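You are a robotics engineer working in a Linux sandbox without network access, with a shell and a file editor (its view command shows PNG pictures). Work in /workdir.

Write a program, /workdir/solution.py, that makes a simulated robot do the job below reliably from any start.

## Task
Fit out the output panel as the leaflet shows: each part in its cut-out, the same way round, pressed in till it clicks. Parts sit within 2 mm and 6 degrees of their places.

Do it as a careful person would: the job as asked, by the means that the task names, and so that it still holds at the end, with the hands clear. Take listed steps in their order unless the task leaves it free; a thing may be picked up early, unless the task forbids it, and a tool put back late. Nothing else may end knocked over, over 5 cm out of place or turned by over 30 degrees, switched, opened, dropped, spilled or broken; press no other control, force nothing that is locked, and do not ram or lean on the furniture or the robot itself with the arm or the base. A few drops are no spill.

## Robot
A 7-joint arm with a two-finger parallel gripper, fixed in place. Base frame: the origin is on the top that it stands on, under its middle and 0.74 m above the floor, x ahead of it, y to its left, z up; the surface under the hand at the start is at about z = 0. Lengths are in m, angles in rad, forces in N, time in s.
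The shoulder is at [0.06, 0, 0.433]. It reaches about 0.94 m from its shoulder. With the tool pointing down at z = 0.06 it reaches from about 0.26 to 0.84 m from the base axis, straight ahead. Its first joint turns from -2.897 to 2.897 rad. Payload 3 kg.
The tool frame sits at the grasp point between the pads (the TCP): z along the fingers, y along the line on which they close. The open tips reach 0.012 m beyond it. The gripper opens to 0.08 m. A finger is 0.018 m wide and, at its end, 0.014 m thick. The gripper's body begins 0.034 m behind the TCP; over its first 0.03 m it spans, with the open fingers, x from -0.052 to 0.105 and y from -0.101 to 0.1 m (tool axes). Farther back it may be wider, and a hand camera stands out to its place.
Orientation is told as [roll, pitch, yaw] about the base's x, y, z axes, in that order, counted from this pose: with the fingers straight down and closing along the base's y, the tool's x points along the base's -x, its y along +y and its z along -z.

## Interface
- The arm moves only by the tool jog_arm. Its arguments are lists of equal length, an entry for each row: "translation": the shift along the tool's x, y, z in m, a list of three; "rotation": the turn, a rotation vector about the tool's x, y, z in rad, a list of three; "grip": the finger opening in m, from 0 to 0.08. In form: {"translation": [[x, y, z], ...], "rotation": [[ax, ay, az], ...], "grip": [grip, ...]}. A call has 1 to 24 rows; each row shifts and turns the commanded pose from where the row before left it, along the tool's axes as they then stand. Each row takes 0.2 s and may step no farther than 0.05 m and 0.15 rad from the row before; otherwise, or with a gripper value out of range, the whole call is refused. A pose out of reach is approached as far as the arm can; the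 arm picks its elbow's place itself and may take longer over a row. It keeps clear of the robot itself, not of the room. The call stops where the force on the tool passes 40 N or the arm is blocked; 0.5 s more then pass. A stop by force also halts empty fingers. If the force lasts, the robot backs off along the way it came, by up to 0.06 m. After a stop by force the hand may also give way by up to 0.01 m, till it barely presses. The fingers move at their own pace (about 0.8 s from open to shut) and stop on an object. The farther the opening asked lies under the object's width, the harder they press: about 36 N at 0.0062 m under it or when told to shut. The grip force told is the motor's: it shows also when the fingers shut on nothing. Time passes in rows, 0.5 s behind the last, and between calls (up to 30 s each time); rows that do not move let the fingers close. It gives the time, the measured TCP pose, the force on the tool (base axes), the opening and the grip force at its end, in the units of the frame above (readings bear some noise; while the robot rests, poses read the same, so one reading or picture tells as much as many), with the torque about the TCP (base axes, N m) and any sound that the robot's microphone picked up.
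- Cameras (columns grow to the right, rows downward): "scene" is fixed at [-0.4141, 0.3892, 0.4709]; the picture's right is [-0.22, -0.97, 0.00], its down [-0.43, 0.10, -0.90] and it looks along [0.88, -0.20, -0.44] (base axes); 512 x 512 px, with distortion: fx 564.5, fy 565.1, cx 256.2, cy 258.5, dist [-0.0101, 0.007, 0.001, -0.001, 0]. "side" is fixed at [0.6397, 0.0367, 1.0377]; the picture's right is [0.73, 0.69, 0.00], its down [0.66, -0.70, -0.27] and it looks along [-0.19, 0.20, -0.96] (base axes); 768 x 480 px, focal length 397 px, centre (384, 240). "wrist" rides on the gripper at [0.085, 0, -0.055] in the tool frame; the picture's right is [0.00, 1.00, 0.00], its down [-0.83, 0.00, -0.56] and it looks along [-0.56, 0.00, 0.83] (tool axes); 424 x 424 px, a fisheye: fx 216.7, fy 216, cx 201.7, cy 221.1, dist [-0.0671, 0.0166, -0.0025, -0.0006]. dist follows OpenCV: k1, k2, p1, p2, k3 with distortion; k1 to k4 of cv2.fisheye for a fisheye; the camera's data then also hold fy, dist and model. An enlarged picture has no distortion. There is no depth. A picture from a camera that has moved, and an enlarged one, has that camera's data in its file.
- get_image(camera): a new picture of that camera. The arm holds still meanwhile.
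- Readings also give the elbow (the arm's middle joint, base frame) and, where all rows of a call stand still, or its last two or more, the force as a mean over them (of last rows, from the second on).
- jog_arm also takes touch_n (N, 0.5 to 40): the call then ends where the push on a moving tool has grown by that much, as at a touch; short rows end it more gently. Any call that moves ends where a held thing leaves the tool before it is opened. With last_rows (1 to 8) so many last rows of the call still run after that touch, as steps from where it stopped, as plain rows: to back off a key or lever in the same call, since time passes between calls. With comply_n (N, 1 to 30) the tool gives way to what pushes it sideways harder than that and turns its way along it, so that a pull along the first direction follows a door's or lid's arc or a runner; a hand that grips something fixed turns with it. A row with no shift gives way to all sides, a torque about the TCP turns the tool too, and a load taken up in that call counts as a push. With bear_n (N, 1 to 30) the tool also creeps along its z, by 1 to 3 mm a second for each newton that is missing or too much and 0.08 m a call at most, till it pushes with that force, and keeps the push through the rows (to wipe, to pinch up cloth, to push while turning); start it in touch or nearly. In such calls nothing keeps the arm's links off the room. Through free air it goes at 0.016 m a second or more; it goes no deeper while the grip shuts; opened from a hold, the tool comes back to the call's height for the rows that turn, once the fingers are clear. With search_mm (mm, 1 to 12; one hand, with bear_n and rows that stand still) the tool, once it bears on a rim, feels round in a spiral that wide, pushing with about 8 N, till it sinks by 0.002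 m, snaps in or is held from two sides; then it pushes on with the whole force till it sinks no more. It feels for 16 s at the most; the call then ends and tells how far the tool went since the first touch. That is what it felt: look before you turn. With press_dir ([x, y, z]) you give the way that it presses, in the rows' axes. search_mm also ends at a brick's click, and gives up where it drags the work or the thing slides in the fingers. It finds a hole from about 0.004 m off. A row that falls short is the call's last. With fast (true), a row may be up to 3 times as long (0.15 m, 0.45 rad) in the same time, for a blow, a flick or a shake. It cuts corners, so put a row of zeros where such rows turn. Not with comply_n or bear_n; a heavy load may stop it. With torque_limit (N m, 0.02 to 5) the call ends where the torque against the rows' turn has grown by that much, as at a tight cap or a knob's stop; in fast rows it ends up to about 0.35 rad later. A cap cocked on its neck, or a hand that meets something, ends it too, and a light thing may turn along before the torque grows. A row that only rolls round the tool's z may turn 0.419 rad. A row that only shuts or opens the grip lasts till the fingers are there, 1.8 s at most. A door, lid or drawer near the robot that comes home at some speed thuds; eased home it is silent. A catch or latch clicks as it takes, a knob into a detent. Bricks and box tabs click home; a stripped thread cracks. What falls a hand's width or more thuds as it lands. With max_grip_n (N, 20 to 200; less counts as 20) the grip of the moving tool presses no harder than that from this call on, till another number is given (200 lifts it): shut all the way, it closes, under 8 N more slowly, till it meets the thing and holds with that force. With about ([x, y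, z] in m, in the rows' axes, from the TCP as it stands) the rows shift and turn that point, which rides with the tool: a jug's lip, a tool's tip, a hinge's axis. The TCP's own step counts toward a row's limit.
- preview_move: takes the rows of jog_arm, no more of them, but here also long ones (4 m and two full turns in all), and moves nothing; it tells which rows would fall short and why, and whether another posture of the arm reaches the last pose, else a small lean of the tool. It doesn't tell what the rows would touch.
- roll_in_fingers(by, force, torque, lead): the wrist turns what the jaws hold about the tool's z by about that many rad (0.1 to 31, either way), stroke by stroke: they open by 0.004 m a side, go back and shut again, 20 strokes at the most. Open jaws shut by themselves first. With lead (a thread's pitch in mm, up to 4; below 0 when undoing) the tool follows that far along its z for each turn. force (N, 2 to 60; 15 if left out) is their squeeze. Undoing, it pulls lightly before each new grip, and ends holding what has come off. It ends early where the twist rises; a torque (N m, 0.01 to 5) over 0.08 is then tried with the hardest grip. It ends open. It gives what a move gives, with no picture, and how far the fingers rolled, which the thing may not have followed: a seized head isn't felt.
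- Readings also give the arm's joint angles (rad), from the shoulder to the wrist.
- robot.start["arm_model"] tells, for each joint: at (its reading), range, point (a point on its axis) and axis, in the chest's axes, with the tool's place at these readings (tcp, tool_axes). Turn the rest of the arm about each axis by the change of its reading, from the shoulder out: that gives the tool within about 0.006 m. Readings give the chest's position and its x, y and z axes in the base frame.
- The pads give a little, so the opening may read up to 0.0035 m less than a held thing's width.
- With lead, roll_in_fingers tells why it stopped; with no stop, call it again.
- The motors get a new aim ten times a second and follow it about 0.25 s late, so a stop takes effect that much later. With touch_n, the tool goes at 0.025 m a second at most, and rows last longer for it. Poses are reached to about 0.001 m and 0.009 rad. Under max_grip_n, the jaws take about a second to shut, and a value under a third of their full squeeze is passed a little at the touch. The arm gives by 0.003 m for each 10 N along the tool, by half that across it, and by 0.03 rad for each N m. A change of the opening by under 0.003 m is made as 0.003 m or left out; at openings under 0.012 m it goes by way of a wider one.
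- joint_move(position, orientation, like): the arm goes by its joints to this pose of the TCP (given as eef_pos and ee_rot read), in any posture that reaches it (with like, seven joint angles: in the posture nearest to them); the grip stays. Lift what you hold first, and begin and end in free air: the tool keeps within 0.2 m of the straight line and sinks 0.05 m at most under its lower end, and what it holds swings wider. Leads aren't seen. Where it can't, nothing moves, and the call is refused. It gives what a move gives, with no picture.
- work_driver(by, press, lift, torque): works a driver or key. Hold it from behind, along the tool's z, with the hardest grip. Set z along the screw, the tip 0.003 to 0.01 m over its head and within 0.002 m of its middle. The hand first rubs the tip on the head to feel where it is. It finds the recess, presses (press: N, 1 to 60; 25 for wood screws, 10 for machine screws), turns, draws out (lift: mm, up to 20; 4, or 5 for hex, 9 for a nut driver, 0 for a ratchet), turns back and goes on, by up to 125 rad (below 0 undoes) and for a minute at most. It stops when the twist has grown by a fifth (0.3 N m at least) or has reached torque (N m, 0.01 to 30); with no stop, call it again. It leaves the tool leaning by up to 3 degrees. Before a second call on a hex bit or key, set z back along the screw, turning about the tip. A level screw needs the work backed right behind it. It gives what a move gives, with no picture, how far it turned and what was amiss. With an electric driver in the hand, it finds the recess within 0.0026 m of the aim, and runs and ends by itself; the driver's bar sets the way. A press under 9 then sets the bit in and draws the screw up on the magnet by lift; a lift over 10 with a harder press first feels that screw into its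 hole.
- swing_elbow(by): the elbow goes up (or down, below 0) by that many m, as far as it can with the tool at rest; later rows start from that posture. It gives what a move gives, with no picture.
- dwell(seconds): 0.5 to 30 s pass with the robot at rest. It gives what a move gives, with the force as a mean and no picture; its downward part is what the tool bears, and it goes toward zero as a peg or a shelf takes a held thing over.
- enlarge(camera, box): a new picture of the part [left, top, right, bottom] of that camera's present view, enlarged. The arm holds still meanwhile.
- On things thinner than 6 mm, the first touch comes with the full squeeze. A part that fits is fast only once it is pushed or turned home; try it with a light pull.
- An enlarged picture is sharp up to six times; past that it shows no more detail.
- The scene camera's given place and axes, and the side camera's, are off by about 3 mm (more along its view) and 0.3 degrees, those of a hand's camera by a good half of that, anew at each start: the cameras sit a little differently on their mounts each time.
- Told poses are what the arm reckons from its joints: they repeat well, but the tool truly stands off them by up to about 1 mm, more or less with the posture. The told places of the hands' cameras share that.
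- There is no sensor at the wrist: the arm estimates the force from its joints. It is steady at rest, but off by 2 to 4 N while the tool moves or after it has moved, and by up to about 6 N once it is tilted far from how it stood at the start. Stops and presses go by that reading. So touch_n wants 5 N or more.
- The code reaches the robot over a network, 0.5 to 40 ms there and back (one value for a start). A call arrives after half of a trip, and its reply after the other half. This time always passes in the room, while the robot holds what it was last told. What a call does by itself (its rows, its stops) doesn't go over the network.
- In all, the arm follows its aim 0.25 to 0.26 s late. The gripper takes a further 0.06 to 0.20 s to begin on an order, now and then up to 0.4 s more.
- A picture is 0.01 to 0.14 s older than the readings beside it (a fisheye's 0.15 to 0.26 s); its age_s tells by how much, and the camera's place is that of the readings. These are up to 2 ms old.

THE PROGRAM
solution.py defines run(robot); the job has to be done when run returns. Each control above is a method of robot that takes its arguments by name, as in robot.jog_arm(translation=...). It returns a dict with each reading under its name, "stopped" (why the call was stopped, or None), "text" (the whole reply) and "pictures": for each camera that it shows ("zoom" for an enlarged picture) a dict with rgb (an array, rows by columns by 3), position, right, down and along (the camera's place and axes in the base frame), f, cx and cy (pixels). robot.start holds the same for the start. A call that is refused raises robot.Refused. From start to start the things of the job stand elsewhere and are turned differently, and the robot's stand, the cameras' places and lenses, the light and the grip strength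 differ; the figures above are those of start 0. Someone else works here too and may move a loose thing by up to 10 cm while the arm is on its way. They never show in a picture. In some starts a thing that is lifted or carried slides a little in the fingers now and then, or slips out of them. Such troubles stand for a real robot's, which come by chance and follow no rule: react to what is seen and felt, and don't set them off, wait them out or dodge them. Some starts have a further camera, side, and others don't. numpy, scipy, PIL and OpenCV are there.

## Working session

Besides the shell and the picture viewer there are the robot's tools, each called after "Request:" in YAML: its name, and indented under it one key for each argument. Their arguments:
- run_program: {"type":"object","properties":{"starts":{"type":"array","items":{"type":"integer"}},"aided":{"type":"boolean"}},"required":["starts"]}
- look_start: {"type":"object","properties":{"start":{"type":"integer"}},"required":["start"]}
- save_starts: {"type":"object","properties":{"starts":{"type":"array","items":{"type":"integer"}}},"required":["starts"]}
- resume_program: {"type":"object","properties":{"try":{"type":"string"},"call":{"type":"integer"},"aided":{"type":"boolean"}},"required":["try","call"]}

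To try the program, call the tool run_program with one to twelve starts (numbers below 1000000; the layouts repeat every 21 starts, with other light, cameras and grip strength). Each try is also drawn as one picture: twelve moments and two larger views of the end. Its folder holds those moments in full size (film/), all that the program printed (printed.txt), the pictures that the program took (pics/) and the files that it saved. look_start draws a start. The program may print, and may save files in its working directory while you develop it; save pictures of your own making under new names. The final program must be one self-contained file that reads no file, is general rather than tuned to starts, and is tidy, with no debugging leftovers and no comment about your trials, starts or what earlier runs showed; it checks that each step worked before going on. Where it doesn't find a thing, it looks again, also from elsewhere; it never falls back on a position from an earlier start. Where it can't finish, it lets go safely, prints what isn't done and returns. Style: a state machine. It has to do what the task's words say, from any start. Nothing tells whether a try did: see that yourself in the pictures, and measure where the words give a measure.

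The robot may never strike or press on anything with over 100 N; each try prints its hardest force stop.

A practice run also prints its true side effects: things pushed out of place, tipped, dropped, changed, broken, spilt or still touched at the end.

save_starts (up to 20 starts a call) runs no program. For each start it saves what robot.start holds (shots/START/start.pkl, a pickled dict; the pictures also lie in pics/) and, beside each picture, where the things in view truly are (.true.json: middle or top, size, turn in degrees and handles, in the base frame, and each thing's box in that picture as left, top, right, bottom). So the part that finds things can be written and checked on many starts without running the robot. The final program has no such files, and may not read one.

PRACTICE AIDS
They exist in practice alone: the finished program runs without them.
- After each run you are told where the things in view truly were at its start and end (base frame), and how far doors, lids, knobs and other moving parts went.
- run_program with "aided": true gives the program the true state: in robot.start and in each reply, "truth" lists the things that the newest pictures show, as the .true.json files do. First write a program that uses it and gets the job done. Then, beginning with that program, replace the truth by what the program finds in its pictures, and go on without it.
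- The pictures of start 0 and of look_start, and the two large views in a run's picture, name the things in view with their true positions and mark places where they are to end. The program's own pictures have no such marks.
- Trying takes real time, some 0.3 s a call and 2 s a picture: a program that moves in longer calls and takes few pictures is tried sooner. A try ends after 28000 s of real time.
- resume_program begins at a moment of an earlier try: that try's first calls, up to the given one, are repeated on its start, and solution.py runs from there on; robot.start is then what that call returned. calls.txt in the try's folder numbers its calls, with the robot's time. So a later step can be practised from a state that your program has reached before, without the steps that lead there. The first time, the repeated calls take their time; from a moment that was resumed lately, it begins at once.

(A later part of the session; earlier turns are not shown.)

```bash
cd /workdir; cat src/55_recognition.py
```

```text
# ---------------------------------------------------------------------------------------------
# Telling the parts by their colours and shapes
# ---------------------------------------------------------------------------------------------

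# Middle and spread of brightness, red over green and blue over green: logarithms against the panel.
COLOURS = [(BLACK, -1.75, 0.28, 0.00, 0.050, -0.01, 0.030), (BLACK, -1.20, 0.26, 0.02, 0.014, 0.015, 0.012),
           (WHITE, 0.18, 0.20, 0.02, 0.012, -0.04, 0.016),
           (RED, -1.10, 0.30, 1.45, 0.280, 0.01, 0.040), (RED, -0.55, 0.25, 0.85, 0.200, -0.015, 0.020),
           (BLUE, -1.05, 0.28, -0.57, 0.150, 0.52, 0.060), (BLUE, -0.50, 0.20, -0.40, 0.110, 0.46, 0.080),
           (GREEN, -1.10, 0.32, -1.14, 0.180, -0.68, 0.060), (GREEN, -0.65, 0.26, -0.75, 0.140, -0.53, 0.080),
           (METAL, -0.40, 0.45, 0.00, 0.050, -0.02, 0.030),
           (DISPLAY, -1.00, 0.28, 0.27, 0.110, 0.01, 0.015),
           (TABLE, -0.85, 0.32, -0.27, 0.038, -0.095, 0.018),
           (PALLET, -0.65, 0.33, -0.073, 0.014, 0.048, 0.015),
           (TRAY, -0.55, 0.30, 0.27, 0.018, -0.46, 0.035),
           (PANEL, -0.04, 0.17, 0.00, 0.009, 0.00, 0.010)]
RASTER = 140
SIGHT_LINES = sphere_points(300)


def render(view, scenery, depth=None, material=None):
    """Distance and material of what a view should show, on the raster; may add to earlier ones."""
    rays = view.rays((grid(np.arange(RASTER), np.arange(RASTER))[:, ::-1] + 0.5) * view.size / RASTER - 0.5)
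    depth = np.full(len(rays), np.inf) if depth is None else depth.copy()
    material = np.full(len(rays), UNKNOWN) if material is None else material.copy()
    for shape, pose in scenery:
        back = invert(pose)
        distance, found, _ = shape.cast(carry(back, view.eye), rays @ back[:3, :3].T)
        nearer = distance < depth
        depth[nearer], material[nearer] = distance[nearer], found[nearer]
    return depth, material


def coarse_picture(view):
    return cv2.resize(view.rgb.astype(np.float32), (RASTER, RASTER), interpolation=cv2.INTER_AREA).reshape(-1, 3)


def panel_colour(views, bench):
    return np.median(np.vstack([coarse_picture(view)[render(view, [*bench.scenery(), view.hand])[1] == PANEL]
                                for view in views]), 0)


class Evidence:
    """How far each pixel of a view speaks for each of the parts' materials against what is known."""

    def __init__(self, view, bench):
        self.view, self.place = view, tuple(view.eye)
        value = coarse_picture(view) / bench.white + 0.05
        red, green, blue = np.log(value).T
        features = np.array([(red + green + blue) / 3, red - green, blue - green])
        self.likelihood = np.zeros((UNKNOWN, RASTER * RASTER), np.float32)
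        for material, *numbers in COLOURS:
            middle, spread = np.reshape(numbers, (3, 2, 1)).transpose(1, 0, 2)
            spread = np.hypot(spread, 0.005 / value.min(1))
            self.likelihood[material] += (1 + np.sum(((features - middle) / spread) ** 2, 0) / 6) ** -4.5 / spread.prod(0)
        self.fixed = render(view, [*bench.scenery(without=bench.parts()), view.hand])
        scale = RASTER / view.size[0]
        lens = np.array([[view.focal[0], 0, view.middle[0] + 0.5], [0, view.focal[1], view.middle[1] + 0.5], [0, 0, 1 / scale]])
        self.projection = scale * lens @ invert(view.pose)[:3]
        self.weigh(bench.parts())

    def weigh(self, parts):
        """Sets the scores, taking these parts as known."""
        self.depth, expected = render(self.view, [(p.kind.shape, p.pose) for p in parts], *self.fixed)
        cell = self.view.size[0] / RASTER / self.view.focal[0] * np.median(np.minimum(self.depth, 1))
        patch = np.ones((2 * int(np.ceil(1.5 * MM / cell)) + 1,) * 2, np.uint8)
        about = np.array([cv2.dilate((expected == m).astype(np.uint8).reshape(RASTER, RASTER), patch).ravel()
                          for m in range(UNKNOWN + 1)])
        about[[TABLE, TRAY]] = 1
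        known = (self.likelihood * about[:UNKNOWN]).max(0)
        own = self.likelihood[:PART_MATERIALS]
        best = own.max(0)
        scores = (own - known - 0.3 * (best - own)) / (best + known + 4)
        scores[:, about[UNKNOWN] > 0] = np.minimum(scores[:, about[UNKNOWN] > 0], 0) * 0.5
        scores[:, expected == UNKNOWN] = 0
        scores = scores.reshape(-1, RASTER, RASTER)
        scores = np.minimum(scores, cv2.morphologyEx(scores.max(0), cv2.MORPH_OPEN, np.ones((3, 3))))
        self.scores = np.pad(scores, ((0, 0), (1, 1), (1, 1))).reshape(PART_MATERIALS, -1)
        self.depth = np.pad(self.depth.reshape(RASTER, RASTER), 1).ravel().astype(np.float32)

    def cells(self, poses, points):
        """Index of the raster cell for points (3 x m) at each pose; cells outside lie on a blank rim."""
        matrix = (self.projection @ poses).astype(np.float32)
        u, v, w = np.moveaxis(matrix[..., :3] @ points + matrix[..., 3:], -2, 0)
        w = np.maximum(w, 1e-3)
        return (np.clip(v / w + 1, 0, RASTER + 1).astype(np.int32) * (RASTER + 2)
                + np.clip(u / w + 1, 0, RASTER + 1).astype(np.int32))


class Skin:
    """Points spread over a shape, and the area that each stands for along each line of sight."""

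    def __init__(self, shape, count):
        size = np.ptp(shape.corners, axis=0)
        area = 2 * np.sum(size * np.roll(size, 1)) / count
        points, materials, normals = [], [], []
        for axis, sign in product(range(3), (1, -1)):
            share = int(round(np.prod(size) / size[axis] / area))
            spread = np.c_[np.full(share, sign), (np.arange(share) + 0.5) / share - 0.5,
                           (np.arange(share) * 0.618034 + 0.3) % 1 - 0.5]
            origins = shape.middle + np.roll(spread, axis, 1) * size
            directions = np.tile(-sign * np.eye(3)[axis], (share, 1))
            depth, material, normal = shape.cast(origins, directions)
            keep = np.isfinite(depth) & (np.abs(normal).argmax(1) == axis)
            points.append(origins[keep] + directions[keep] * depth[keep, None])
            materials.append(material[keep])
            normals.append(normal[keep] / np.abs(normal[keep, axis, None]))
        points, self.materials, normals = (np.concatenate(a) for a in (points, materials, normals))
        hidden = np.array([shape.hides(shape.middle + line, points) for line in SIGHT_LINES])
        self.areas = (np.maximum(SIGHT_LINES @ normals.T, 0) * ~hidden * area / MM ** 2).astype(np.float32)
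        self.points = points.T.astype(np.float32)
        self.middle = shape.middle

    def agreement(self, poses, evidence):
        """For each pose, the area in mm2 that a view bears out on average, and the area it shows."""
        borne_out = shown = 0
        for item in evidence:
            towards = item.view.eye - carry(poses, self.middle)
            sight = np.einsum('ni,nij->nj', unit(towards), poses[:, :3, :3])
            distance = length(towards)[:, None] - (sight @ (self.points - self.middle[:, None])) - 4 * MM
            cells = item.cells(poses, self.points)
            areas = self.areas[(sight @ SIGHT_LINES.T).argmax(1)] * (distance < item.depth[cells])
            borne_out = borne_out + np.einsum('nm,nm->n', areas, item.scores[self.materials, cells])
            shown = shown + areas.sum(1)
        return borne_out / len(evidence), shown / len(evidence)


@cache
def skin_of(kind, count):
    return Skin(kind.shape, count)


def unrest(poses, kind, pallet):
    """How far poses sink into the ground, or float over it, in mm."""
    on_pallet = invert(pallet) @ poses
    points = carry(on_pallet, skin_of(kind, 60).points.T)
    sunk = (ground_height(points, LOW_GROUND) - points[..., 2]).max(1)
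    return np.maximum(sunk / MM - 1, 0) + 0.3 * np.maximum(-sunk / MM - 6, 0)


def search_poses(kind, seed, evidence, pallet, rng):
    """The few poses of a kind of part near a point that best fit the colours in the views."""
    middle = kind.shape.middle

    def merit(poses, count):
        return skin_of(kind, count).agreement(poses, evidence)[0] * (1 - 0.03 * np.minimum(unrest(poses, kind, pallet), 25))

    def climb(poses, rounds, count):
        for keep, reach in rounds:
            poses = poses[np.argsort(-merit(poses, count))[:keep]]
            steps = rng.normal(size=(len(poses), 16, 6)) * np.repeat([reach * MM, 1.4 * reach * MM / kind.shape.radius], 3)
            steps *= rng.random(steps.shape) < 0.6
            steps[:, 0] = 0
            tried = nudge(poses[:, None], steps, carry(poses, middle)[:, None])
            poses = tried[np.arange(len(poses)), merit(tried.reshape(-1, 4, 4), count).reshape(-1, 16).argmax(1)]
        return poses[np.argsort(-merit(poses, count))]

    count = 300 if kind.round else 900
    turns = Rotation.random(count, random_state=rng).as_matrix()
    poses = make_pose(turns, seed + rng.normal(size=(count, 3)) * 3 * MM) @ shift(-middle)
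    poses = climb(poses, ((30, 4), (24, 3), (16, 3), (12, 2), (8, 2), (6, 1.5), (4, 1)), 150)
    flips = shift(middle) @ make_pose(Rotation.create_group('O').as_matrix()) @ shift(-middle)
    poses = np.concatenate([poses[0] @ flips, poses[1:]])
    return climb(poses, ((14, 1.5), (12, 1.5), (10, 1), (8, 1), (8, 0.7), (8, 0.5)), 400)


def find_seeds(evidence, bench, low, high):
    """Points between two corners (on the pallet, mm) where the views agree on something unknown."""
    axes = [np.arange(a, b, 3) for a, b in zip(low, high)]
    points = grid(*axes) * MM
    free = points[:, 2] > ground_height(points) + 2 * MM
    points = carry(bench.pallet, points)
    votes = {}
    for item in evidence:
        cells = item.cells(np.eye(4), points.T.astype(np.float32))
        seen = length(points - item.view.eye) < item.depth[cells]
        vote = np.where(seen, item.scores.max(0)[cells], np.nan)
        votes[item.place] = np.fmax(votes.get(item.place, vote), vote)
    votes = np.nan_to_num(np.array(list(votes.values())))
    solid = free & (np.sum(votes > 0.3, 0) >= 2) & (votes.min(0) > -0.3)
    density = gaussian_filter(solid.reshape([len(a) for a in axes]).astype(np.float32), 2.0, mode='constant')
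    peaks = (density == maximum_filter(density, 9)) & (density > 0.12)
    seeds = []
    for index in sorted(np.flatnonzero(peaks), key=lambda i: -density.flat[i]):
        seed = points[index]
        for _ in range(3):
            seed = points[solid & (length(points - seed) < 20 * MM)].mean(0)
        if all(length(seed - other) > 15 * MM for other in seeds):
            seeds.append(seed)
    return seeds


def best_views(evidence, point):
    """Of the views from each place, the one that shows the surroundings of a point best."""
    around = point + 25 * MM * sphere_points(12)
    chosen = {}
    for item in sorted(evidence, key=lambda e: e.view.pixel_size(point) / (0.01 + e.view.shows(around).mean()) ** 3):
        if item.view.contains(item.view.project(point)):
            chosen.setdefault(item.place, item)
    return list(chosen.values())


@dataclass
class Finding:
    """A guess at a part: the area in mm2 and the shares of area and edges that views bear out."""
    part: Part
    area: float
    agreement: float
    support: float

    @property
    def merit(self):
        return self.area * (self.support + 0.1)

    @property
    def convincing(self):
        return self.area > 90 and self.agreement > 0.4 and self.support > 0.42 and self.agreement + self.support > 1.0


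def examine(seed, kinds, evidence, bench, rng):
    """The best guesses at what lies at a point."""
    views, findings = [item.view for item in evidence], []
    searched = {kind: search_poses(kind, seed, evidence, bench.pallet, rng) for kind in kinds}
    areas = {kind: skin_of(kind, 400).agreement(poses, evidence)[0] for kind, poses in searched.items()}
    for kind, poses in searched.items():
        tried = []
        for pose, area in zip(poses, areas[kind]):
            same = any(pose[:3, 2] @ old[:3, 2] > 0.97 and (kind.round or abs(pose[:3, 0] @ old[:3, 0]) > 0.97)
                       for old in tried)
            if same or len(tried) == 4 or area < max(0.8 * areas[kind][0], 0.5 * max(a[0] for a in areas.values())):
                continue
            tried.append(pose)
            pose, support = fit_edges(views, kind.shape, pose, (2, 1.5, 1, 0.7), bench.scenery())
            area, shown = skin_of(kind, 400).agreement(pose[None], evidence)
            findings.append(Finding(Part(kind, pose), area[0], area[0] / max(shown[0], 1), support))
    return findings


def mark_contrast(kind, pose, views, screens):
    """How clearly the marks that tell a part's facing stand out where this pose puts them."""
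    rings = [ring for material, ring in kind.shape.marks if material == kind.cue]
    inner = carry(pose, np.vstack([(ring + ring.mean(0)) / 2 for ring in rings]))
    outer = carry(pose, np.vstack([(ring + np.roll(ring, -1, 0)) / 2
                                   + 1.6 * MM * unit(np.cross(np.roll(ring, -1, 0) - ring, Z)) for ring in rings]))
    steps = [sample(view.tones(1.0), view.project(inner)).mean() - sample(view.tones(1.0), view.project(outer)).mean()
             for view in views if unit(view.eye - inner[0]) @ pose[:3, 2] > 0.3
             and view.shows(inner, [*screens, (kind.shape, pose)]).all()]
    return (1 if kind.cue == WHITE else -1) * np.mean(steps) if steps else 0.0


def settle_facing(part, views, screens):
    """Turns a part's pose about its axis to the way round that its marks show, if they do."""
    kind = part.kind
    if kind.cue is None:
        part.facing_known = True
        return
    poses = [fit_edges(views, kind.shape, part.pose @ make_pose(about_z(2 * np.pi * i / kind.turns)), (1, 0.7), screens)[0]
             for i in range(kind.turns)]
    contrasts = np.array([mark_contrast(kind, pose, views, screens) for pose in poses])
    second, first = np.sort(contrasts)[-2:]
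    part.facing_known = first > 0.12 and first > 2 * second
    if part.facing_known:
        part.pose = poses[contrasts.argmax()]


def interpret(views, bench, middle, reach, rng):
    """Renews what is known of the loose parts within `reach` (x, y in mm) of a point on the pallet.

    Returns the parts found and the points at which something stays unexplained.
    """
    def on_pallet(point):
        return carry(invert(bench.pallet), point)[:2] / MM

    def inside(part, border):
        return np.all(np.abs(on_pallet(part.centre) - on_pallet(middle)) < np.array(reach) - border)

    def plausible(guess):
        part = guess.part
        return (guess.convincing and part.kind in kinds and inside(part, 2) and bench.has_room(part)
                and unrest(part.pose[None], part.kind, bench.pallet)[0] < 3)

    doubted = [part for part in bench.loose if inside(part, 10)]
    bench.loose = [part for part in bench.loose if part not in doubted]
    evidence = [Evidence(view, bench) for view in views]
    found, examined = [], {}
    while True:
        kinds = [kind for kind in KINDS if bench.needed(kind) > sum(part.kind is kind for part in found)]
        seeds = find_seeds(evidence, bench, np.r_[on_pallet(middle) - reach, 3], np.r_[on_pallet(middle) + reach, 88])
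        leaders = []
        for seed in seeds[:8] if kinds else ():
            if tuple(seed) not in examined:
                examined[tuple(seed)] = examine(seed, kinds, best_views(evidence, seed), bench, rng)
            leaders += sorted(filter(plausible, examined[tuple(seed)]), key=lambda guess: guess.merit)[-1:]
        if not leaders:
            break
        part = max(leaders, key=lambda guess: guess.agreement + guess.support).part
        settle_facing(part, [item.view for item in best_views(evidence, part.centre)], bench.scenery())
        bench.add(part, keep=found)
        found.append(part)
        for item in evidence:
            item.weigh(bench.parts())
    for part in doubted:
        area, shown = skin_of(part.kind, 400).agreement(part.pose[None], evidence)
        if bench.missing(part.kind) and bench.has_room(part) and area[0] >= 0.35 * shown[0]:
            bench.add(part)
    return found, seeds
```

```bash
cd /workdir; cat src/60_arm.py src/70_planning.py
```

```text
# ---------------------------------------------------------------------------------------------
# Moving the arm and taking pictures
# ---------------------------------------------------------------------------------------------

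TRAVEL_ROOM = 12 * MM


def room_to_move(joints, bulk, obstacles):
    """For each posture, the least gap between the obstacles and the arm with `bulk` on its tool."""
    return np.minimum(clearance(bulk.at(tool_pose(joints)), obstacles), clearance(arm_boxes(joints), obstacles))


def joint_path(start, end):
    return np.linspace(start, end, int(length(end - start) / 0.02) + 2)


def routes(start, goal, bulk, obstacles):
    """Yields clear ways between two postures as lists of postures, the shortest first.

    Near an end that is tight itself a way may be as tight, and it may leave a box that the arm's
    own coarse boxes overlap at the outset.
    """
    obstacles = obstacles.only([clearance(arm_boxes(start[None]), obstacles.only([i]))[0] > 0
                                for i in range(len(obstacles.halves))])
    ends = np.array([start, goal])
    end_room = room_to_move(ends, bulk, obstacles)

    def is_clear(path):
        needed = (end_room - 2 * MM + 0.04 * length(path[:, None] - ends)).min(1)
        return room_to_move(path, bulk, obstacles) >= np.minimum(needed, TRAVEL_ROOM)

    near = np.repeat(ends, 3, 0)
    lifted, cost = best_postures(raised(tool_pose(near), np.tile([0.04, 0.1, 0.2], 2)), near)
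    tucked = [[heading, lean, 0, elbow, 0, wrist, end[6]]
              for heading in (*(ends[:, 0] + ends[:, 2]), -0.8, 0, 0.8) for end in ends
              for lean, elbow, wrist in ((0.1, 2.0, 1.0), (-0.2, 2.5, 0.85), (-0.6, 2.65, 1.1))]
    stops = np.vstack([lifted[np.isfinite(cost)], tucked])
    stops = np.vstack([ends, stops[is_clear(stops)]])
    costs = length(stops[:, None] - stops) + 0.3
    checked = set()
    for _ in range(150):
        before = dijkstra(costs, indices=1, return_predecessors=True)[1]
        if before[0] < 0:
            return
        way = [0]
        while way[-1] != 1:
            way.append(before[way[-1]])
        for leg in zip(way, way[1:]):
            if leg not in checked and not is_clear(joint_path(*stops[list(leg)])).all():
                break
            checked.add(leg)
        else:
            yield stops[way[1:]]
            leg = tuple(way[:2])
        costs[leg] = costs[leg[::-1]] = np.inf


def pieces(start, end):
    """Postures that cut a move by joints into parts in which the tool stays near a straight line."""
    path = tool_pose(np.linspace(start, end, 13))[:, :3, 3]
    bulge = length(path - np.linspace(path[0], path[-1], 13)).max()
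    sag = min(path[0, 2], path[-1, 2]) - path[:, 2].min()
    if bulge < 0.12 and sag < 0.03:
        return [end]
    return pieces(start, (start + end) / 2) + pieces((start + end) / 2, end)


class Arm:
    """The robot's controls in terms of poses.  `aim` is the pose last commanded."""

    def __init__(self, robot):
        self.robot = robot
        self.mount = np.eye(4)
        self.load = None
        self.read(robot.start)
        self.aim, self.grip = self.pose, FULL_OPENING
        self.lens = View(robot.start['pictures']['wrist'], self.mount, self.opening)

    def read(self, reply):
        self.reply = reply
        self.pose = make_pose(Rotation.from_euler('xyz', reply['ee_rot']).as_matrix() @ TOOL_DOWN, reply['eef_pos'])
        self.joints = np.array(reply['joint angles'])
        self.opening = reply['opening']

    @property
    def bulk(self):
        """The hand and what it holds, in the tool's frame."""
        return Boxes.join([HAND_BOXES, finger_boxes(self.opening)] + ([self.load] if self.load else []))

    def line(self, goal, step=0.02, **options):
        """Moves the tool along a straight line; tells whether it got to the end."""
        distance, angle = pose_gap(self.aim, goal)
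        count = int(max(1, np.ceil(distance / step), np.ceil(angle / 0.1)))
        twist = turn_vector(self.aim[:3, :3].T @ goal[:3, :3]) / count
        stride = (goal[:3, 3] - self.aim[:3, 3]) / count
        shifts = (stride @ (self.aim[:3, :3] @ turn(np.outer(np.arange(count), twist)))).tolist()
        for first in range(0, count, 24):
            rows = shifts[first:first + 24]
            self.read(self.robot.jog_arm(translation=rows, rotation=[twist.tolist()] * len(rows),
                                         grip=[self.grip] * len(rows), **options))
            if self.reply['stopped']:
                self.aim = self.pose
                return False
        self.aim = goal
        return pose_gap(self.pose, goal)[0] < 5 * MM

    def set_grip(self, opening, **options):
        self.grip = float(np.clip(opening, 0, FULL_OPENING))
        self.read(self.robot.jog_arm(translation=[[0, 0, 0]], rotation=[[0, 0, 0]], grip=[self.grip], **options))

    def settle(self):
        self.read(self.robot.dwell(seconds=0.5))

    def swing(self, joints):
        """Moves by joints; tells whether the arm got there."""
        for piece in pieces(self.joints, joints):
            goal = tool_pose(piece)
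            angles = Rotation.from_matrix(goal[:3, :3] @ TOOL_DOWN).as_euler('xyz')
            try:
                self.read(self.robot.joint_move(position=goal[:3, 3].tolist(), orientation=angles.tolist(),
                                                like=piece.tolist()))
            except self.robot.Refused:
                return False
            self.aim = self.pose if self.reply['stopped'] else goal
            if self.reply['stopped']:
                return False
        return True

    def travel(self, joints, obstacles):
        """Goes to a posture round the obstacles; tells whether the arm got there."""
        for attempt in range(3):
            way = next(islice(routes(self.joints, joints, self.bulk, obstacles), attempt, None), None)
            if way is None:
                return False
            if all(self.swing(posture) for posture in way):
                return True
            if self.reply['stopped']:
                return False
        return False

    def overview(self):
        """The whole picture of the hand's camera."""
        self.settle()
        return View(self.robot.get_image(camera='wrist')['pictures']['wrist'], self.mount, self.opening)

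    def close_up(self, point, radius):
        """An enlarged picture of a ball round a point."""
        self.lens.pose = self.pose @ CAMERA_IN_TOOL @ self.mount
        ball = carry(invert(self.lens.pose), point + radius * sphere_points(60))
        plane = np.clip(ball[:, :2] / np.maximum(ball[:, 2:], 1e-3), -1.7, 1.7)
        frame = grid(*np.linspace(plane.min(0), plane.max(0), 7).T, [1.0])
        u, v = self.lens.project(carry(self.lens.pose, frame)).T.reshape(2, 7, 7) + 0.5
        low, high = np.array([u[0].max(), v[:, 0].max()]), np.array([u[-1].min(), v[:, -1].min()])
        half = np.maximum((high - low) / 2, 16)
        middle = np.clip((low + high) / 2, half, self.lens.size - half)
        box = [int(round(edge)) for edge in (*(middle - half), *(middle + half))]
        return View(self.robot.enlarge(camera='wrist', box=box)['pictures']['zoom'], self.mount, self.opening)

    def look_round(self, bench, spots, radius, distance, slants):
        """Close-ups of the spots from as many places as there are slants, well apart."""
        spots = np.array(spots)
        target = spots.mean(0)
        azimuth, slant, far = grid(np.arange(0, 360, 15) * DEG, np.array([5, 20, 35, 48, 60]) * DEG, [1, 1.3, 1.7]).T
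        level = about_z(azimuth) @ TOOL_DOWN
        sight = (level @ about_y(-slant))[:, :, 2]
        eyes = target - (distance * far)[:, None] * sight
        over_fingers = max(0, (length(spots - target).max() + radius) / distance - 0.3)
        axes = level @ about_y(CAMERA_SLANT - slant - 0.8 * over_fingers) @ CAMERA_IN_TOOL[:3, :3]
        joints, cost = best_postures(make_pose(axes, eyes) @ invert(CAMERA_IN_TOOL))
        obstacles = bench.obstacles()
        cost = 0.25 * cost + 0.8 * (far - 1)
        cost[room_to_move(joints, self.bulk, obstacles) < 1.5 * TRAVEL_ROOM] = np.inf
        ring = (0.7 if len(spots) > 1 else 0.25) * radius * np.array([X, Y, -X, -Y, 0 * Z])
        in_sight = bench.in_sight(eyes, (spots[:, None] + ring).reshape(-1, 3))
        wanted, apart = np.ones(in_sight.shape[1]), np.full(len(cost), 55 * DEG)
        views, slants = [], list(slants)
        for _ in range(len(slants) + 4):
            total = (cost + 0.05 * length(joints - self.joints) + 0.7 * np.abs(slant - slants[0] * DEG)
                     - 1.3 * apart - 2.5 * in_sight @ wanted / wanted.sum())
            best = total.argmin()
            if not np.isfinite(total[best]):
                break
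            cost[best] = np.inf
            if self.travel(joints[best], obstacles):
                self.settle()
                views += [self.close_up(spot, radius) for spot in spots]
                apart = np.minimum(apart, angle_between(sight, sight[best]))
                wanted[in_sight[best]] *= 0.4
                slants.pop(0)
                if not slants:
                    break
        return views
# ---------------------------------------------------------------------------------------------
# Planning how to take a part and where to put it
# ---------------------------------------------------------------------------------------------

FINGER_ROOM, HAND_ROOM, ARM_ROOM = 1.5 * MM, 4 * MM, 8 * MM
LANE = 60 * MM
STEP_COST = 10.0        # what one more pick counts for, against the comfort of a grasp


@dataclass
class Grasps:
    """Tool poses in a part's frame; the pads meet `widths` and must open past `spans`."""
    poses: np.ndarray
    widths: np.ndarray
    spans: np.ndarray
    costs: np.ndarray

    def __getitem__(self, which):
        return Grasps(self.poses[which], self.widths[which], self.spans[which], self.costs[which])


def collect_grasps(kind, spots, angles, depths):
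    """Grasps round spots given as (frame with y across the jaws, width, span, cost, highest pad corner)."""
    angle, depth = grid(angles, depths).T
    around = make_pose(about_y(angle) @ TOOL_DOWN) @ shift(np.outer(depth - FINGERTIP, Z))
    pad = np.array([[x, 0, z] for x in (-9, 9) for z in (-7, 12)]) * MM
    found = []
    for frame, width, span, cost, ceiling in spots:
        poses = frame @ around
        keep = ((carry(poses, pad)[..., 2].max(1) < ceiling)
                & (carry(invert(poses), kind.shape.corners)[..., 2].min(1) > -30 * MM))
        same = np.ones(keep.sum())
        found.append((poses[keep], width * same, span * same, cost + np.maximum(7 - depth[keep] / MM, 0) ** 2 / 12))
    return Grasps(*(np.concatenate(column) for column in zip(*found)))


def sides(kind):
    """For each way across a part: the turn about its axis, the body's and the flange's measures."""
    for degrees in range(0, 360, 15 if kind.round else 90):
        order = -1 if degrees % 180 else 1
        yield make_pose(about_z(degrees * DEG)), *(np.resize(size, 2)[::order] * MM for size in (kind.body, kind.flange))


@cache
def any_grasps(kind):
    """Grasps across the flange, across the body and from face to foot."""
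    band, spots = (kind.neck + kind.face) / 2 * MM, []
    for spin, body, flange in sides(kind):
        for along in [0] if kind.round else np.linspace(-1, 1, 5) * (flange[0] / 2 - 5 * MM):
            spots.append((spin @ shift([along, 0, band]), flange[1], flange[1], 0.6 * kind.round + 25 * abs(along), np.inf))
        for along in [0] if kind.round else np.linspace(-1, 1, 3) * (body[0] / 2 - 6 * MM):
            for height, cost in ((7, 0.3), (11, 0.0), (15, 0.0)):
                spots.append((spin @ shift([along, 0, height * MM]), body[1], flange[1], cost + 25 * abs(along),
                              (kind.neck - 1.5) * MM))
    offsets = [[0], [0]] if kind.round else [np.linspace(-1, 1, 3) * (side / 2 - 6) * MM for side in kind.body]
    for flip, x, y in product((1, -1), *offsets):
        spots.append((make_pose(turn(flip * np.pi / 2 * X), [x, y, kind.height / 2 * MM]), kind.height * MM,
                      kind.height * MM, 25 * np.hypot(x, y) + (3 if kind.press_gap else 0), np.inf))
    return collect_grasps(kind, spots, np.arange(0, 360, 5) * DEG, np.array([3, 5, 8, 11]) * MM)


@cache
def top_grasps(kind):
    """Grasps across the middle of the flange from above, for fitting."""
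    band = (kind.neck + kind.face) / 2 * MM
    spots = [(spin @ shift(band * Z), flange[1], flange[1], 0.0, np.inf) for spin, _, flange in sides(kind)]
    return collect_grasps(kind, spots, np.array([0, -8, 8, -16, 16]) * DEG, np.array([6]) * MM)


def hand_room(tools, spans, gap, obstacles):
    """By how much the opening fingers and the hand keep more than their least room from obstacles."""
    room = clearance(finger_boxes(spans, gap).at(tools), obstacles, 8 * MM) - FINGER_ROOM
    rest = room > 0
    room[rest] = np.minimum(room[rest], (clearance(HAND_BOXES.at(tools[rest]), obstacles) - HAND_ROOM) / 2)
    return room


@dataclass
class Station:
    """A tool pose at the work, the straight lane to it, and the posture at the lane's mouth."""
    tool: np.ndarray
    mouth: np.ndarray
    joints: np.ndarray
    opening: float
    cost: float


def stations(tools, spans, obstacles, gaps, lanes=3, limit=None, costs=0.0):
    """Where the hand has room and the arm reaches: the index of each such tool pose and its station."""
    spans, costs = np.broadcast_to(spans, len(tools)), costs + np.zeros(len(tools))
    best, openings, mouths = np.full(len(tools), np.inf), spans.copy(), tools.copy()
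    across, ahead = tools[:, :3, 1], tools[:, :3, 2]
    rising = unit(Z - across * across[:, 2:])
    level = np.cross(across, rising)
    ways = [rising, -ahead, unit(0.15 * rising - level * np.sign(np.sum(level * ahead, 1))[:, None])]
    index = np.arange(len(tools))
    for gap in sorted(gaps):
        room = hand_room(tools[index], spans[index], gap, obstacles)
        index, room = index[room > 0], room[room > 0]
        cost = 1.5 * np.maximum(1 - room / (3 * MM), 0) + max(6 - gap / MM, 0) ** 2 / 10
        better = cost <= best[index]
        best[index[better]], openings[index[better]] = cost[better], spans[index[better]] + 2 * gap
    index = np.flatnonzero(np.isfinite(best))
    joints, effort = best_postures(tools[index])
    best[index] += costs[index] + 0.5 * effort
    keep = np.isfinite(effort) & (clearance(arm_boxes(joints), obstacles) > ARM_ROOM)
    order = np.argsort(best[index[keep]])[:limit]
    index, joints = index[keep][order], joints[keep][order]
    found = []
    for number, way in enumerate(ways[:lanes]):
        clear = np.ones(len(index), bool)
        for distance in (8 * MM, 20 * MM, 38 * MM, LANE):
            mouths[index] = shift(distance * way[index]) @ tools[index]
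            clear &= hand_room(mouths[index], openings[index], 0, obstacles) > 0
        entry = best_postures(mouths[index], joints)[0]
        clear &= (length(entry - joints) < 0.9) & (room_to_move(entry, HAND_BOXES, obstacles) > ARM_ROOM)
        found += [(i, Station(tools[i], mouths[i].copy(), q, openings[i], best[i] + 0.3 * number))
                  for i, q in zip(index[clear], entry[clear])]
        index, joints = index[~clear], joints[~clear]
    return sorted(found, key=lambda item: item[1].cost)


@dataclass
class Move:
    """A part's way from where it lies to a slot or, if there is none, to a better place."""
    part: Part
    width: float
    pick: Station
    place: Station
    goal: np.ndarray
    slot: Slot = None

    @property
    def cost(self):
        return self.pick.cost + self.place.cost


def plan_fitting(part, slot, bench):
    """The best way to take an upright part from above and set it into its cut-out, or None."""
    kind, grasps, obstacles = part.kind, top_grasps(part.kind), bench.obstacles(without=[part])
    tools = part.pose @ grasps.poses
    yaws = np.arange(24) * 15 * DEG if kind.round else np.arange(kind.turns if kind.cue is None else 1) * np.pi
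    seats = bench.pallet @ slot.seat @ make_pose(about_z(yaws))
    short_of_seat = np.array([7, 9, 11, 13]) * MM
    goals = raised(seats[:, None], short_of_seat).reshape(-1, 4, 4)
    moves = []
    for i, pick in stations(tools, grasps.spans, obstacles, (6 * MM, 3.5 * MM, 2 * MM), lanes=1,
                            costs=6 * angle_between(tools[:, :3, 2], -Z))[:8]:
        costs = np.tile(150 * short_of_seat, len(seats)) + 0.2 * angle_between(goals[:, :3, 0], part.pose[:3, 0])
        for j, place in stations(goals @ grasps.poses[i], grasps.spans[i], obstacles, [3.5 * MM], lanes=1, costs=costs)[:1]:
            moves.append(Move(part, grasps.widths[i], pick, place, goals[j], slot))
    return min(moves, key=lambda move: move.cost, default=None)


def resting_spots(part, bench):
    """Level places for a part, how cramped or out of the way each is, and which lie in the open."""
    points = grid(np.arange(-240, 341, 30), [-265, -235, -200, -165, -140, -104, -75, -20, 25, 75]) * MM
    disc = sphere_points(300)[:, :2]
    foot = np.hypot(*np.resize(part.kind.body, 2)) / (2.8 if part.kind.round else 2)
    heights = ground_height(points[:, None] + disc * (foot + 4) * MM)
    points = np.c_[points, heights[:, 0]][(np.ptp(heights, axis=1) == 0) & (heights[:, 0] < 30 * MM)]
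    spots = carry(bench.pallet, points)
    overhead = clearance(Boxes.of(((-1, 1), (-1, 1), (160, 161))).at(shift(spots)), bench.obstacles([part]), 0.11)
    beside = np.min([length(spots - other.centre) - other.kind.shape.radius for other in bench.parts([part])]
                    + [np.ones(len(spots))], 0) - part.kind.shape.radius
    walled = ground_height(points[:, None, :2] + disc * 40 * MM).max(1) > points[:, 2] + 10 * MM
    in_the_open = (ground_height(points[:, None, :2] + disc * 105 * MM).max(1) == 0) & (beside > 50 * MM)
    costs = (20 * (0.11 - overhead) + 30 * np.maximum(0.06 - beside, 0) + 0.7 * walled + length(points[:, :2])
             + 12 * np.maximum(np.abs(length((spots - SHOULDER)[:, :2]) - 0.5) - 0.07, 0))
    order = np.argsort(costs)
    order = order[beside[order] > 20 * MM]
    raised_up = points[order, 2] > 0
    best = np.r_[order[in_the_open[order]][:5], order[raised_up][:9], order[~in_the_open[order] & ~raised_up][:4]]
    return spots[best], costs[best], in_the_open[best]


def ways_up(part, grasps):
    """Ways to put a held part down: the grasp's index, the direction that is up in the part's frame,
    and a cost for the picks that it then still needs."""
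    index = np.arange(len(grasps.poses))
    across = grasps.poses[:, :3, 1]
    lateral = index[np.abs(across[:, 2]) < 0.1]
    leans = [(0, 0)] + [(sign * lean, cost) for sign in (1, -1) for lean, cost in ((4, 1.2), (8, 4 if part.kind.round else 2), (90, STEP_COST))]
    if not part.kind.round:
        leans += [(15, 5), (-15, 5)]
    picks_left = 1.2 + (part.tilt > 60 * DEG) + (part.tilt > 110 * DEG)
    ways = [(lateral, turn(across[lateral] * lean * DEG) @ Z, cost) for lean, cost in leans
            if cost < STEP_COST or part.tilt > 110 * DEG]
    ways.append((index, np.tile(part.pose[2, :3], (len(index), 1)), STEP_COST * picks_left))
    return (np.concatenate([way[0] for way in ways]), np.vstack([way[1] for way in ways]),
            np.concatenate([np.full(len(way[0]), way[2]) for way in ways]))


def standing(kind, ups):
    """Poses of a part with its lowest corner at height 0 and its middle over the origin."""
    axis = unit(np.cross(ups, Z) + 1e-9 * X)
    poses = make_pose(turn(axis * angle_between(ups, Z)[:, None])) @ shift(-kind.shape.middle)
    return raised(poses, -carry(poses, kind.shape.corners)[..., 2].min(1))


def plan_placing(part, grasps, costs, bench):
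    """Which of the grasps to use and where to put the part down with it: index, goal, station; or None."""
    obstacles = bench.obstacles(without=[part])
    spots, spot_costs, in_the_open = resting_spots(part, bench)
    yaws = np.arange(0, 360, 22.5) * DEG
    grounds = make_pose(about_z(yaws), spots[:, None]).reshape(-1, 4, 4)
    index, ups, total = ways_up(part, grasps)
    poses = standing(part.kind, ups)
    tools = poses @ grasps.poses[index]
    floor = Boxes.of(((-900, 900), (-900, 900), (-200, 0)))
    low = clearance(HAND_BOXES.at(tools), floor)
    total = total + costs[index] + 200 * np.maximum(2 * HAND_ROOM - low, 0) + angle_between(tools[:, :3, 2], -Z) ** 2
    possible = (low > -16 * MM) & (clearance(finger_boxes(grasps.spans[index], 4 * MM).at(tools), floor) > FINGER_ROOM)
    found, failed = [], []
    for k in np.flatnonzero(possible)[np.argsort(total[possible])]:
        if len(found) == 3 or len(failed) == 40 or any(total[k] > place.cost for _, _, place in found):
            break
        if any(length(tools[k, 2] - other) < 0.003 for other in failed):
            continue
        place_costs = total[k] + np.repeat(spot_costs + 5 * ~in_the_open * (ups[k, 2] < 0.9), len(yaws))
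        place_costs += 1.5 * np.maximum((grounds @ poses[k])[:, :3, 2] @ unit((spots[0] - SHOULDER) * (1 - Z)), 0)
        options = stations(grounds @ tools[k], grasps.spans[index[k]], obstacles, [4 * MM], 1, 20, place_costs)
        found += [(index[k], grounds[j] @ poses[k], place) for j, place in options[:1]]
        failed += [] if options else [tools[k, 2]]
    return min(found, key=lambda item: item[2].cost, default=None)


def plan_transfer(part, bench):
    """The best way to stand a part up or, failing that, to get it nearer to that; or None.

    Where the hand cannot come square to the part it comes twisted, and the jaws turn the part.
    """
    grasps, obstacles = any_grasps(part.kind), bench.obstacles(without=[part])
    tools = part.pose @ grasps.poses
    downward = (tools[:, 2, 2] < -0.3) & (np.abs(tools[:, 2, 1]) < 0.8)
    grasps, tools, moves = grasps[downward], tools[downward], []
    spots = carry(tools, 5 * MM * Z)
    levelling = unit(np.cross(Z, tools[:, :3, 1])) * np.clip(tools[:, 2, 1:2], -7 * DEG, 7 * DEG)
    for degrees, levelled in [(0, 0)] + [(degrees, 1) for degrees in (0, 15, -15, 30, -30, 45, -45)]:
        penalty = 0.25 * abs(degrees) + levelled
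        if any(move.cost < penalty + 5 for move in moves):
            break
        twisted = nudge(tools, np.c_[0 * levelling, levelled * levelling], spots)
        twisted = nudge(twisted, np.r_[0, 0, 0, 0, 0, degrees * DEG], spots)
        spans = 2 * np.abs(carry(invert(twisted) @ part.pose, part.kind.shape.corners)[..., 1]).max(1)
        fits = np.flatnonzero(spans < FULL_OPENING - 12 * MM)
        picks = stations(twisted[fits], spans[fits], obstacles, (6 * MM, 3.5 * MM, 2 * MM), costs=grasps.costs[fits] + penalty)
        chosen = grasps[fits[[i for i, _ in picks]]]
        placing = plan_placing(part, chosen, np.array([pick.cost for _, pick in picks]), bench) if picks else None
        if placing:
            i, goal, place = placing
            place.cost -= picks[i][1].cost
            moves.append(Move(part, chosen.widths[i], picks[i][1], place, goal))
    return min(moves, key=lambda move: move.cost, default=None)
```

```bash
cd /workdir; cat dev/lib.py dev/rec.py solution.py dev/p4.py dev/p5.py dev/r6.py
```

```text
import sys,glob,pickle,time,json,os
sys.path.insert(0,'/workdir/dev')
from show import mont
for _f in sorted(glob.glob('/workdir/src/*.py')): exec(compile(open(_f).read(),_f,'exec'))
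np.set_printoptions(suppress=True,precision=3,linewidth=170)
def draw(v,items,im=None,gamma=0.7):
    if im is None: im=(255*(v.rgb/255.)**gamma).astype(np.uint8)
    for sh,pose,col in items:
        idx=sh.visible_samples(carry(invert(pose),v.eye)); u=v.project(carry(pose,sh.samples[idx])); u=np.round(u[v.contains(u,1)]).astype(int)
        im[u[:,1],u[:,0]]=col
        if sh.radius>0.1: im[u[:,1]+1,u[:,0]]=col; im[u[:,1],u[:,0]+1]=col
    return im
def truth(s):
    d={}
    for f in glob.glob(f'/workdir/shots/{s}/pics/*.true.json'):
        for t in json.load(open(f))['things']: d[(t['name'],tuple(t['centre']))]=t
    return list(d.values())
def tpose(t,z=0): return make_pose(about_z(t['yaw']*DEG),[*t['centre'][:2],z])
def cook(x):
    if isinstance(x,tuple) and len(x)==2 and isinstance(x[0],str) and x[0]=='view':
        v=View.__new__(View); v.__dict__.update(x[1]); return v
    if isinstance(x,dict): return {k:cook(v) for k,v in x.items()}
    if isinstance(x,list): return [cook(v) for v in x]
    return x
def data(s): return cook(pickle.load(open(sorted(glob.glob(f'/workdir/runs/*_start{s}/data.pkl'))[-1],'rb')))
def wire(im,v,B,col):
    for P,h in zip(B.poses,B.halves):
        c=np.array([[i,j,k] for i in(-1,1) for j in (-1,1) for k in (-1,1)])*h
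        for a in range(8):
            for b in (1,2,4):
                if not a&b:
                    p=carry(P,np.linspace(c[a],c[a|b],12)); p=p[(p-v.eye)@v.pose[:3,2]>0.01]
                    if len(p)>1: cv2.polylines(im,[np.clip(v.project(p)*16,-1e6,1e6).astype(np.int32)],False,col,1,cv2.LINE_AA,4)
    return im
SETS=[1,2,3,4]+list(range(6,22)); BYNAME={k.name:k for k in KINDS}
def bench_of(D):
    b=Bench(D['pallet']); b.leaflet=D['leaflet']; b.white=panel_colour(D['cal'],b); return b
def evim(e):
    s=e.scores.max(0).reshape(RASTER+2,-1)[1:-1,1:-1]; m=e.scores.argmax(0).reshape(RASTER+2,-1)[1:-1,1:-1]
    col=np.array([[255,0,255],[255,255,255],[255,0,0],[0,90,255],[0,255,0],[255,255,0],[255,140,0]])
    im=np.where(s[...,None]>0,col[m]*s[...,None]+70*(1-s[...,None]),70*(1+s[...,None]))
    return cv2.resize(im.astype(np.uint8),tuple(e.view.size),interpolation=cv2.INTER_NEAREST)
import pickle,time
class Rec:
    """Logs every call of the robot."""
    def __init__(s,robot):
        s.robot=robot; s.start=robot.start; s.Refused=robot.Refused; s.f=open('log.txt','w',buffering=1); s.t0=time.time(); s.n=0; s.truth=robot.start.get('truth')
    def log(s,*a): print(*a,file=s.f)
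    def __getattr__(s,name):
        def call(**kw):
            t=time.time(); s.n+=1
            short={k:v for k,v in kw.items() if k not in('translation','rotation','grip','like','position','orientation')}
            if 'grip' in kw: short['n']=len(kw['grip']); short['g']=round(kw['grip'][-1],4)
            try: r=getattr(s.robot,name)(**kw)
            except s.Refused as e: s.log(f'  #{s.n} {name} REFUSED {e}',kw); raise
            if r.get('truth'): s.truth=r['truth']
            ex={k:v for k,v in r.items() if k not in('text','pictures','truth','time_s','eef_pos','ee_rot','wrist_force','wrist_torque','opening','grasp_force','joint angles','elbow','chest position','chest axes',"joints allow a turn about the tool's z of") and v is not None}
            dq=f" dq={max(abs(a-b) for a,b in zip(kw['like'],r['joint angles'])):.2f} q={[round(x,2) for x in r['joint angles']]}" if 'like' in kw else ''
            if name not in('dwell','enlarge') or ex: s.log(f"  #{s.n} {name} t={r.get('time_s')} real={t-s.t0:.0f}+{time.time()-t:.1f} {short} {r.get('eef_pos')} F={r.get('wrist_force')} op={r.get('opening')}{dq}",ex or '')
            return r
        return call
import sys; sys.path.insert(0,'/workdir/dev')
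from lib import *
from rec import Rec
def run(robot):
    robot=Rec(robot); arm=Arm(robot); D={}
    T={}
    def note():
        for t in robot.truth: T[(t['name'],tuple(np.round(t['centre'],2)))]=t
    note()
    arm.grip=0.0
    arm.line(raised(arm.pose,max(0.02,0.38-arm.pose[2,3])),0.04)
    v=arm.overview(); pal,sc=find_pallet(v); pal,sup=fit_edges([v],FIXTURE,pal,(10,7,5,4),free=(1,1,0,0,0,1)); print('pallet',sc,sup)
    b=Bench(pal); D['over']=v; note()
    V=arm.look_round(b,[b.point(x,200,80) for x in(-130,130)],0.2,0.48,(20,20)); D['leaf']=V; note()
    b.leaflet,sup=find_leaflet(V,b.pallet); print('leaflet',sup)
    V=arm.look_round(b,[b.point(x,0,48) for x in(-60,70)],0.065,0.22,(35,5,48,20)); D['cal']=V
    b.pallet,arm.mount,sup=calibrate(V,b.pallet); print('cal',sup,arm.mount[:3,3]*1e3,b.pallet[:3,3])
    D['above']=arm.look_round(b,[carry(b.leaflet@LEAFLET_LEAN,[0.155,0.072,0])+0.012*Z],0.06,0.25,(48,))
    for side,x in (('L',-250),('R',270)):
        D[side]=arm.look_round(b,[b.point(x+i,j,15) for i in(-90,90) for j in (-100,100)],0.12,0.38,(20,20,35)); note()
    D['truth']=list(T.values()); D['parts']=[]
    for t in D['truth']:
        if 'panel' in t['name']: continue
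        b.loose.append(Part(OUTLET,shift(np.array(t['centre'])-[0,0,0.014])))
    for t in D['truth']:
        if 'panel' in t['name']: continue
        c=np.array(t['centre']); D['parts'].append((t,arm.look_round(b,[c],0.05,0.19,(35,35,35))))
    D['pallet']=b.pallet; D['mount']=arm.mount; D['leaflet']=b.leaflet
    def raw(x):
        if isinstance(x,View): x._tones={}; x.__dict__.pop('hand',None); return ('view',x.__dict__)
        if isinstance(x,dict): return {k:raw(v) for k,v in x.items()}
        if isinstance(x,(list,tuple)): return [raw(v) for v in x]
        return x
    pickle.dump(raw(D),open('data.pkl','wb')); print(len(D['parts']),[len(v) for t,v in D['parts']],time.time()-robot.t0)
from lib import *
R=pickle.load(open('poses.pkl','rb'))
def settle(kind,goal):
    up=goal[2,:3]
    if up[2]>0.9: return make_pose(about_z(np.arctan2(goal[1,0],goal[0,0])),goal[:3,3]*[1,1,0]+Z*carry(goal,kind.shape.corners)[:,2].min())
    return goal
for s in eval(sys.argv[1]):
    D=data(s); b=Bench(D['pallet']); b.leaflet=D['leaflet']; b.loose=[Part(BYNAME[t['name']],p,True) for (t,V),p in zip(D['parts'],R[s])]
    b.loose.sort(key=lambda p:KINDS.index(p.kind)); out=[]; t0=time.time()
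    for part,slot in zip(list(b.loose),SLOTS):
        txt=f'{part.kind.name.split()[-1][:3]}{part.tilt/DEG:.0f}:'
        for step in range(4):
            m=plan_fitting(part,slot,b) if part.tilt<5*DEG else None
            if m: txt+=f'F{m.cost:.0f}'; break
            m=plan_transfer(part,b)
            if not m: txt+='NONE!!!!'; break
            G=invert(m.goal)@m.place.tool; tw=pose_gap(part.pose@G,m.pick.tool)[1]/DEG
            txt+=('ax' if abs(G[2,1])>.5 else '')+(f'tw{tw:.0f}' if tw>1 else '')+f'>{angle_between(m.goal[:3,2],Z)/DEG:.0f}'+('^' if carry(m.goal,part.kind.shape.corners)[:,2].min()>.008 else '')+f'({m.pick.cost:.0f},{m.place.cost%10:.0f}) '
            part.pose=settle(part.kind,m.goal)
        out.append(txt); b.loose.remove(part); b.fitted[slot]=Part(slot.kind,b.pallet@slot.seat)
    print(s,' | '.join(out),round(time.time()-t0),flush=True)
from lib import *
D=data(6); b=Bench(D['pallet']); b.leaflet=D['leaflet']
for kind,up in ((LAMP,[np.sin(85*DEG),0,np.cos(85*DEG)]),(MODULE,[0,np.sin(84*DEG),np.cos(84*DEG)]),(MODULE,[np.sin(84*DEG),0,np.cos(84*DEG)])):
  for yaw in (0,90,180):
    p=Part(kind,b.pallet@make_pose(about_z(yaw*DEG),[0,-.2,0])@standing(kind,np.array([up]))[0]); b.loose=[p]; ob=b.obstacles([p])
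    g=any_grasps(kind); T=p.pose@g.poses; k=(T[:,2,2]<-0.3)&(np.abs(T[:,2,1])<0.8); g=g[k]; T=T[k]
    st=stations(T,g.spans,ob,(6*MM,3.5*MM,2*MM),costs=g.costs); I=[i for i,_ in st]; g=g[I]; c=np.array([x.cost for _,x in st])
    idx,ups,tot=ways_up(p,g); P=standing(kind,ups); TT=P@g.poses[idx]; floor=Boxes.of(((-900,900),(-900,900),(-200,0)))
    low=clearance(HAND_BOXES.at(TT),floor); fl=clearance(finger_boxes(g.spans[idx],4*MM).at(TT),floor)
    print(kind.name,'head',p.pose[:3,2],len(st))
    for k in sorted(np.flatnonzero(tot==0),key=lambda k:-low[k]+0.003*c[idx[k]])[:3]:
        t=st[idx[k]][1].tool; print('   pick tilt %.0f cost %.1f  place tilt %.0f low %.1f fing %.1f'%(np.arcsin(t[2,0])/DEG,c[idx[k]],np.arcsin(TT[k][2,0])/DEG,low[k]/MM,fl[k]/MM))
    m=plan_transfer(p,b); print('   ->',m.pick.cost,m.place.cost,carry(invert(b.pallet),m.goal[:3,3]),angle_between(m.goal[:3,2],Z)/DEG)
from lib import *
rng=np.random.default_rng(0); R=pickle.load(open('/tmp/poses.pkl','rb')); T=[]
_mc=mark_contrast
for s in eval(sys.argv[1]):
    D=data(s); b=bench_of(D)
    for (t,V),p0 in zip(D['parts'],R[s]):
        b.loose=[]; c=np.array(t['centre']); t0=time.time(); found,left=interpret(V,b,c,(45,45),rng); T.append(time.time()-t0)
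        mine=[p for p in found if length(p.centre-c)<0.004 and p.kind.name==t['name']]
        if len(mine)!=1 or angle_between(mine[0].pose[:3,2],p0[:3,2])>5*DEG: print('FAIL',s,t,[(p.kind.name,p.centre) for p in found]); continue
        for p in found:
            if min(length(p.centre-np.array(u['centre']))+(u['name']!=p.kind.name) for u,_ in D['parts'])>0.004: print('  wrong neighbour',s,t['name'],p.kind.name,p.centre,(p.centre-c)/MM)
        if left: print('  left',s,t['name'],[((x-c)/MM).round() for x in left])
        p=mine[0]; k=p.kind
        if k.cue is not None:
            cs=[_mc(k,p.pose@make_pose(about_z(2*np.pi*i/k.turns)),V,[]) for i in range(k.turns)]
            yaw=np.arctan2(p.pose[1,0],p.pose[0,0])/DEG; dy=(yaw-t['yaw']+180)%360-180
            if t['tilt']<10 and (abs(dy)>3 or not p.facing_known) or cs[0]<0.3 or max(cs[1:])>0.35*cs[0]: print('  facing',s,k.name,t['tilt'],p.facing_known,np.round(cs,2),round(dy))
print(np.mean(T),np.max(T))
```

```bash
cd /workdir; ls runs | head -80; grep -rh "snap" runs/*/printed.txt runs/*/calls.txt runs/*/log.txt 2>/dev/null | head; ls old dev; tail -30 runs/012_start6/log.txt
```

```text
003_start4
004_start4
005_start10
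005_start16
005_start4
006_start4
007_start0
008_start0
009_start12
010_start1
010_start2
010_start21
010_start3
010_start4
010_start5
010_start6
010_start7
010_start8
010_start9
011_start10
011_start11
011_start13
011_start14
011_start15
011_start16
011_start17
011_start18
011_start19
011_start20
011_start5
012_start5
line 24.0 [0.4269, -0.0195, 0.0647] err [ 0.5 -0.2 11.7] [-0.004  0.001 -0.001] F [0.8, -0.9, 0.2] op 0.0 4.2 {'stopped': "stopped in row 13: the force on the tool changed by as much as was asked; the commanded pose now lies on the row's line, as far along as the tool got", 'heard': 'snap', 'stopped in row 13': "the force on the tool changed by as much as was asked; the commanded pose now lies on the row's line, as far along as the tool got"}
heard: snap
dev:
__pycache__
c1.py
c2.py
c3.py
c4.py
cal.pkl
e1.py
f1.py
fitfix.py
fitparts.py
lib.py
ortho.py
p1.py
p2.py
p3.py
p4.py
p5.py
poses.pkl
r1.py
r2.py
r3.py
r4.py
r5.py
r6.py
rec.py
show.py
t1.py
t2.py
t3.py
t4.py
t5.py
t6.py
t7.py
t8.py
t9.py
x2.py
xlib.py

old:
src0tail: cannot open 'runs/012_start6/log.txt' for reading: No such file or directory
```

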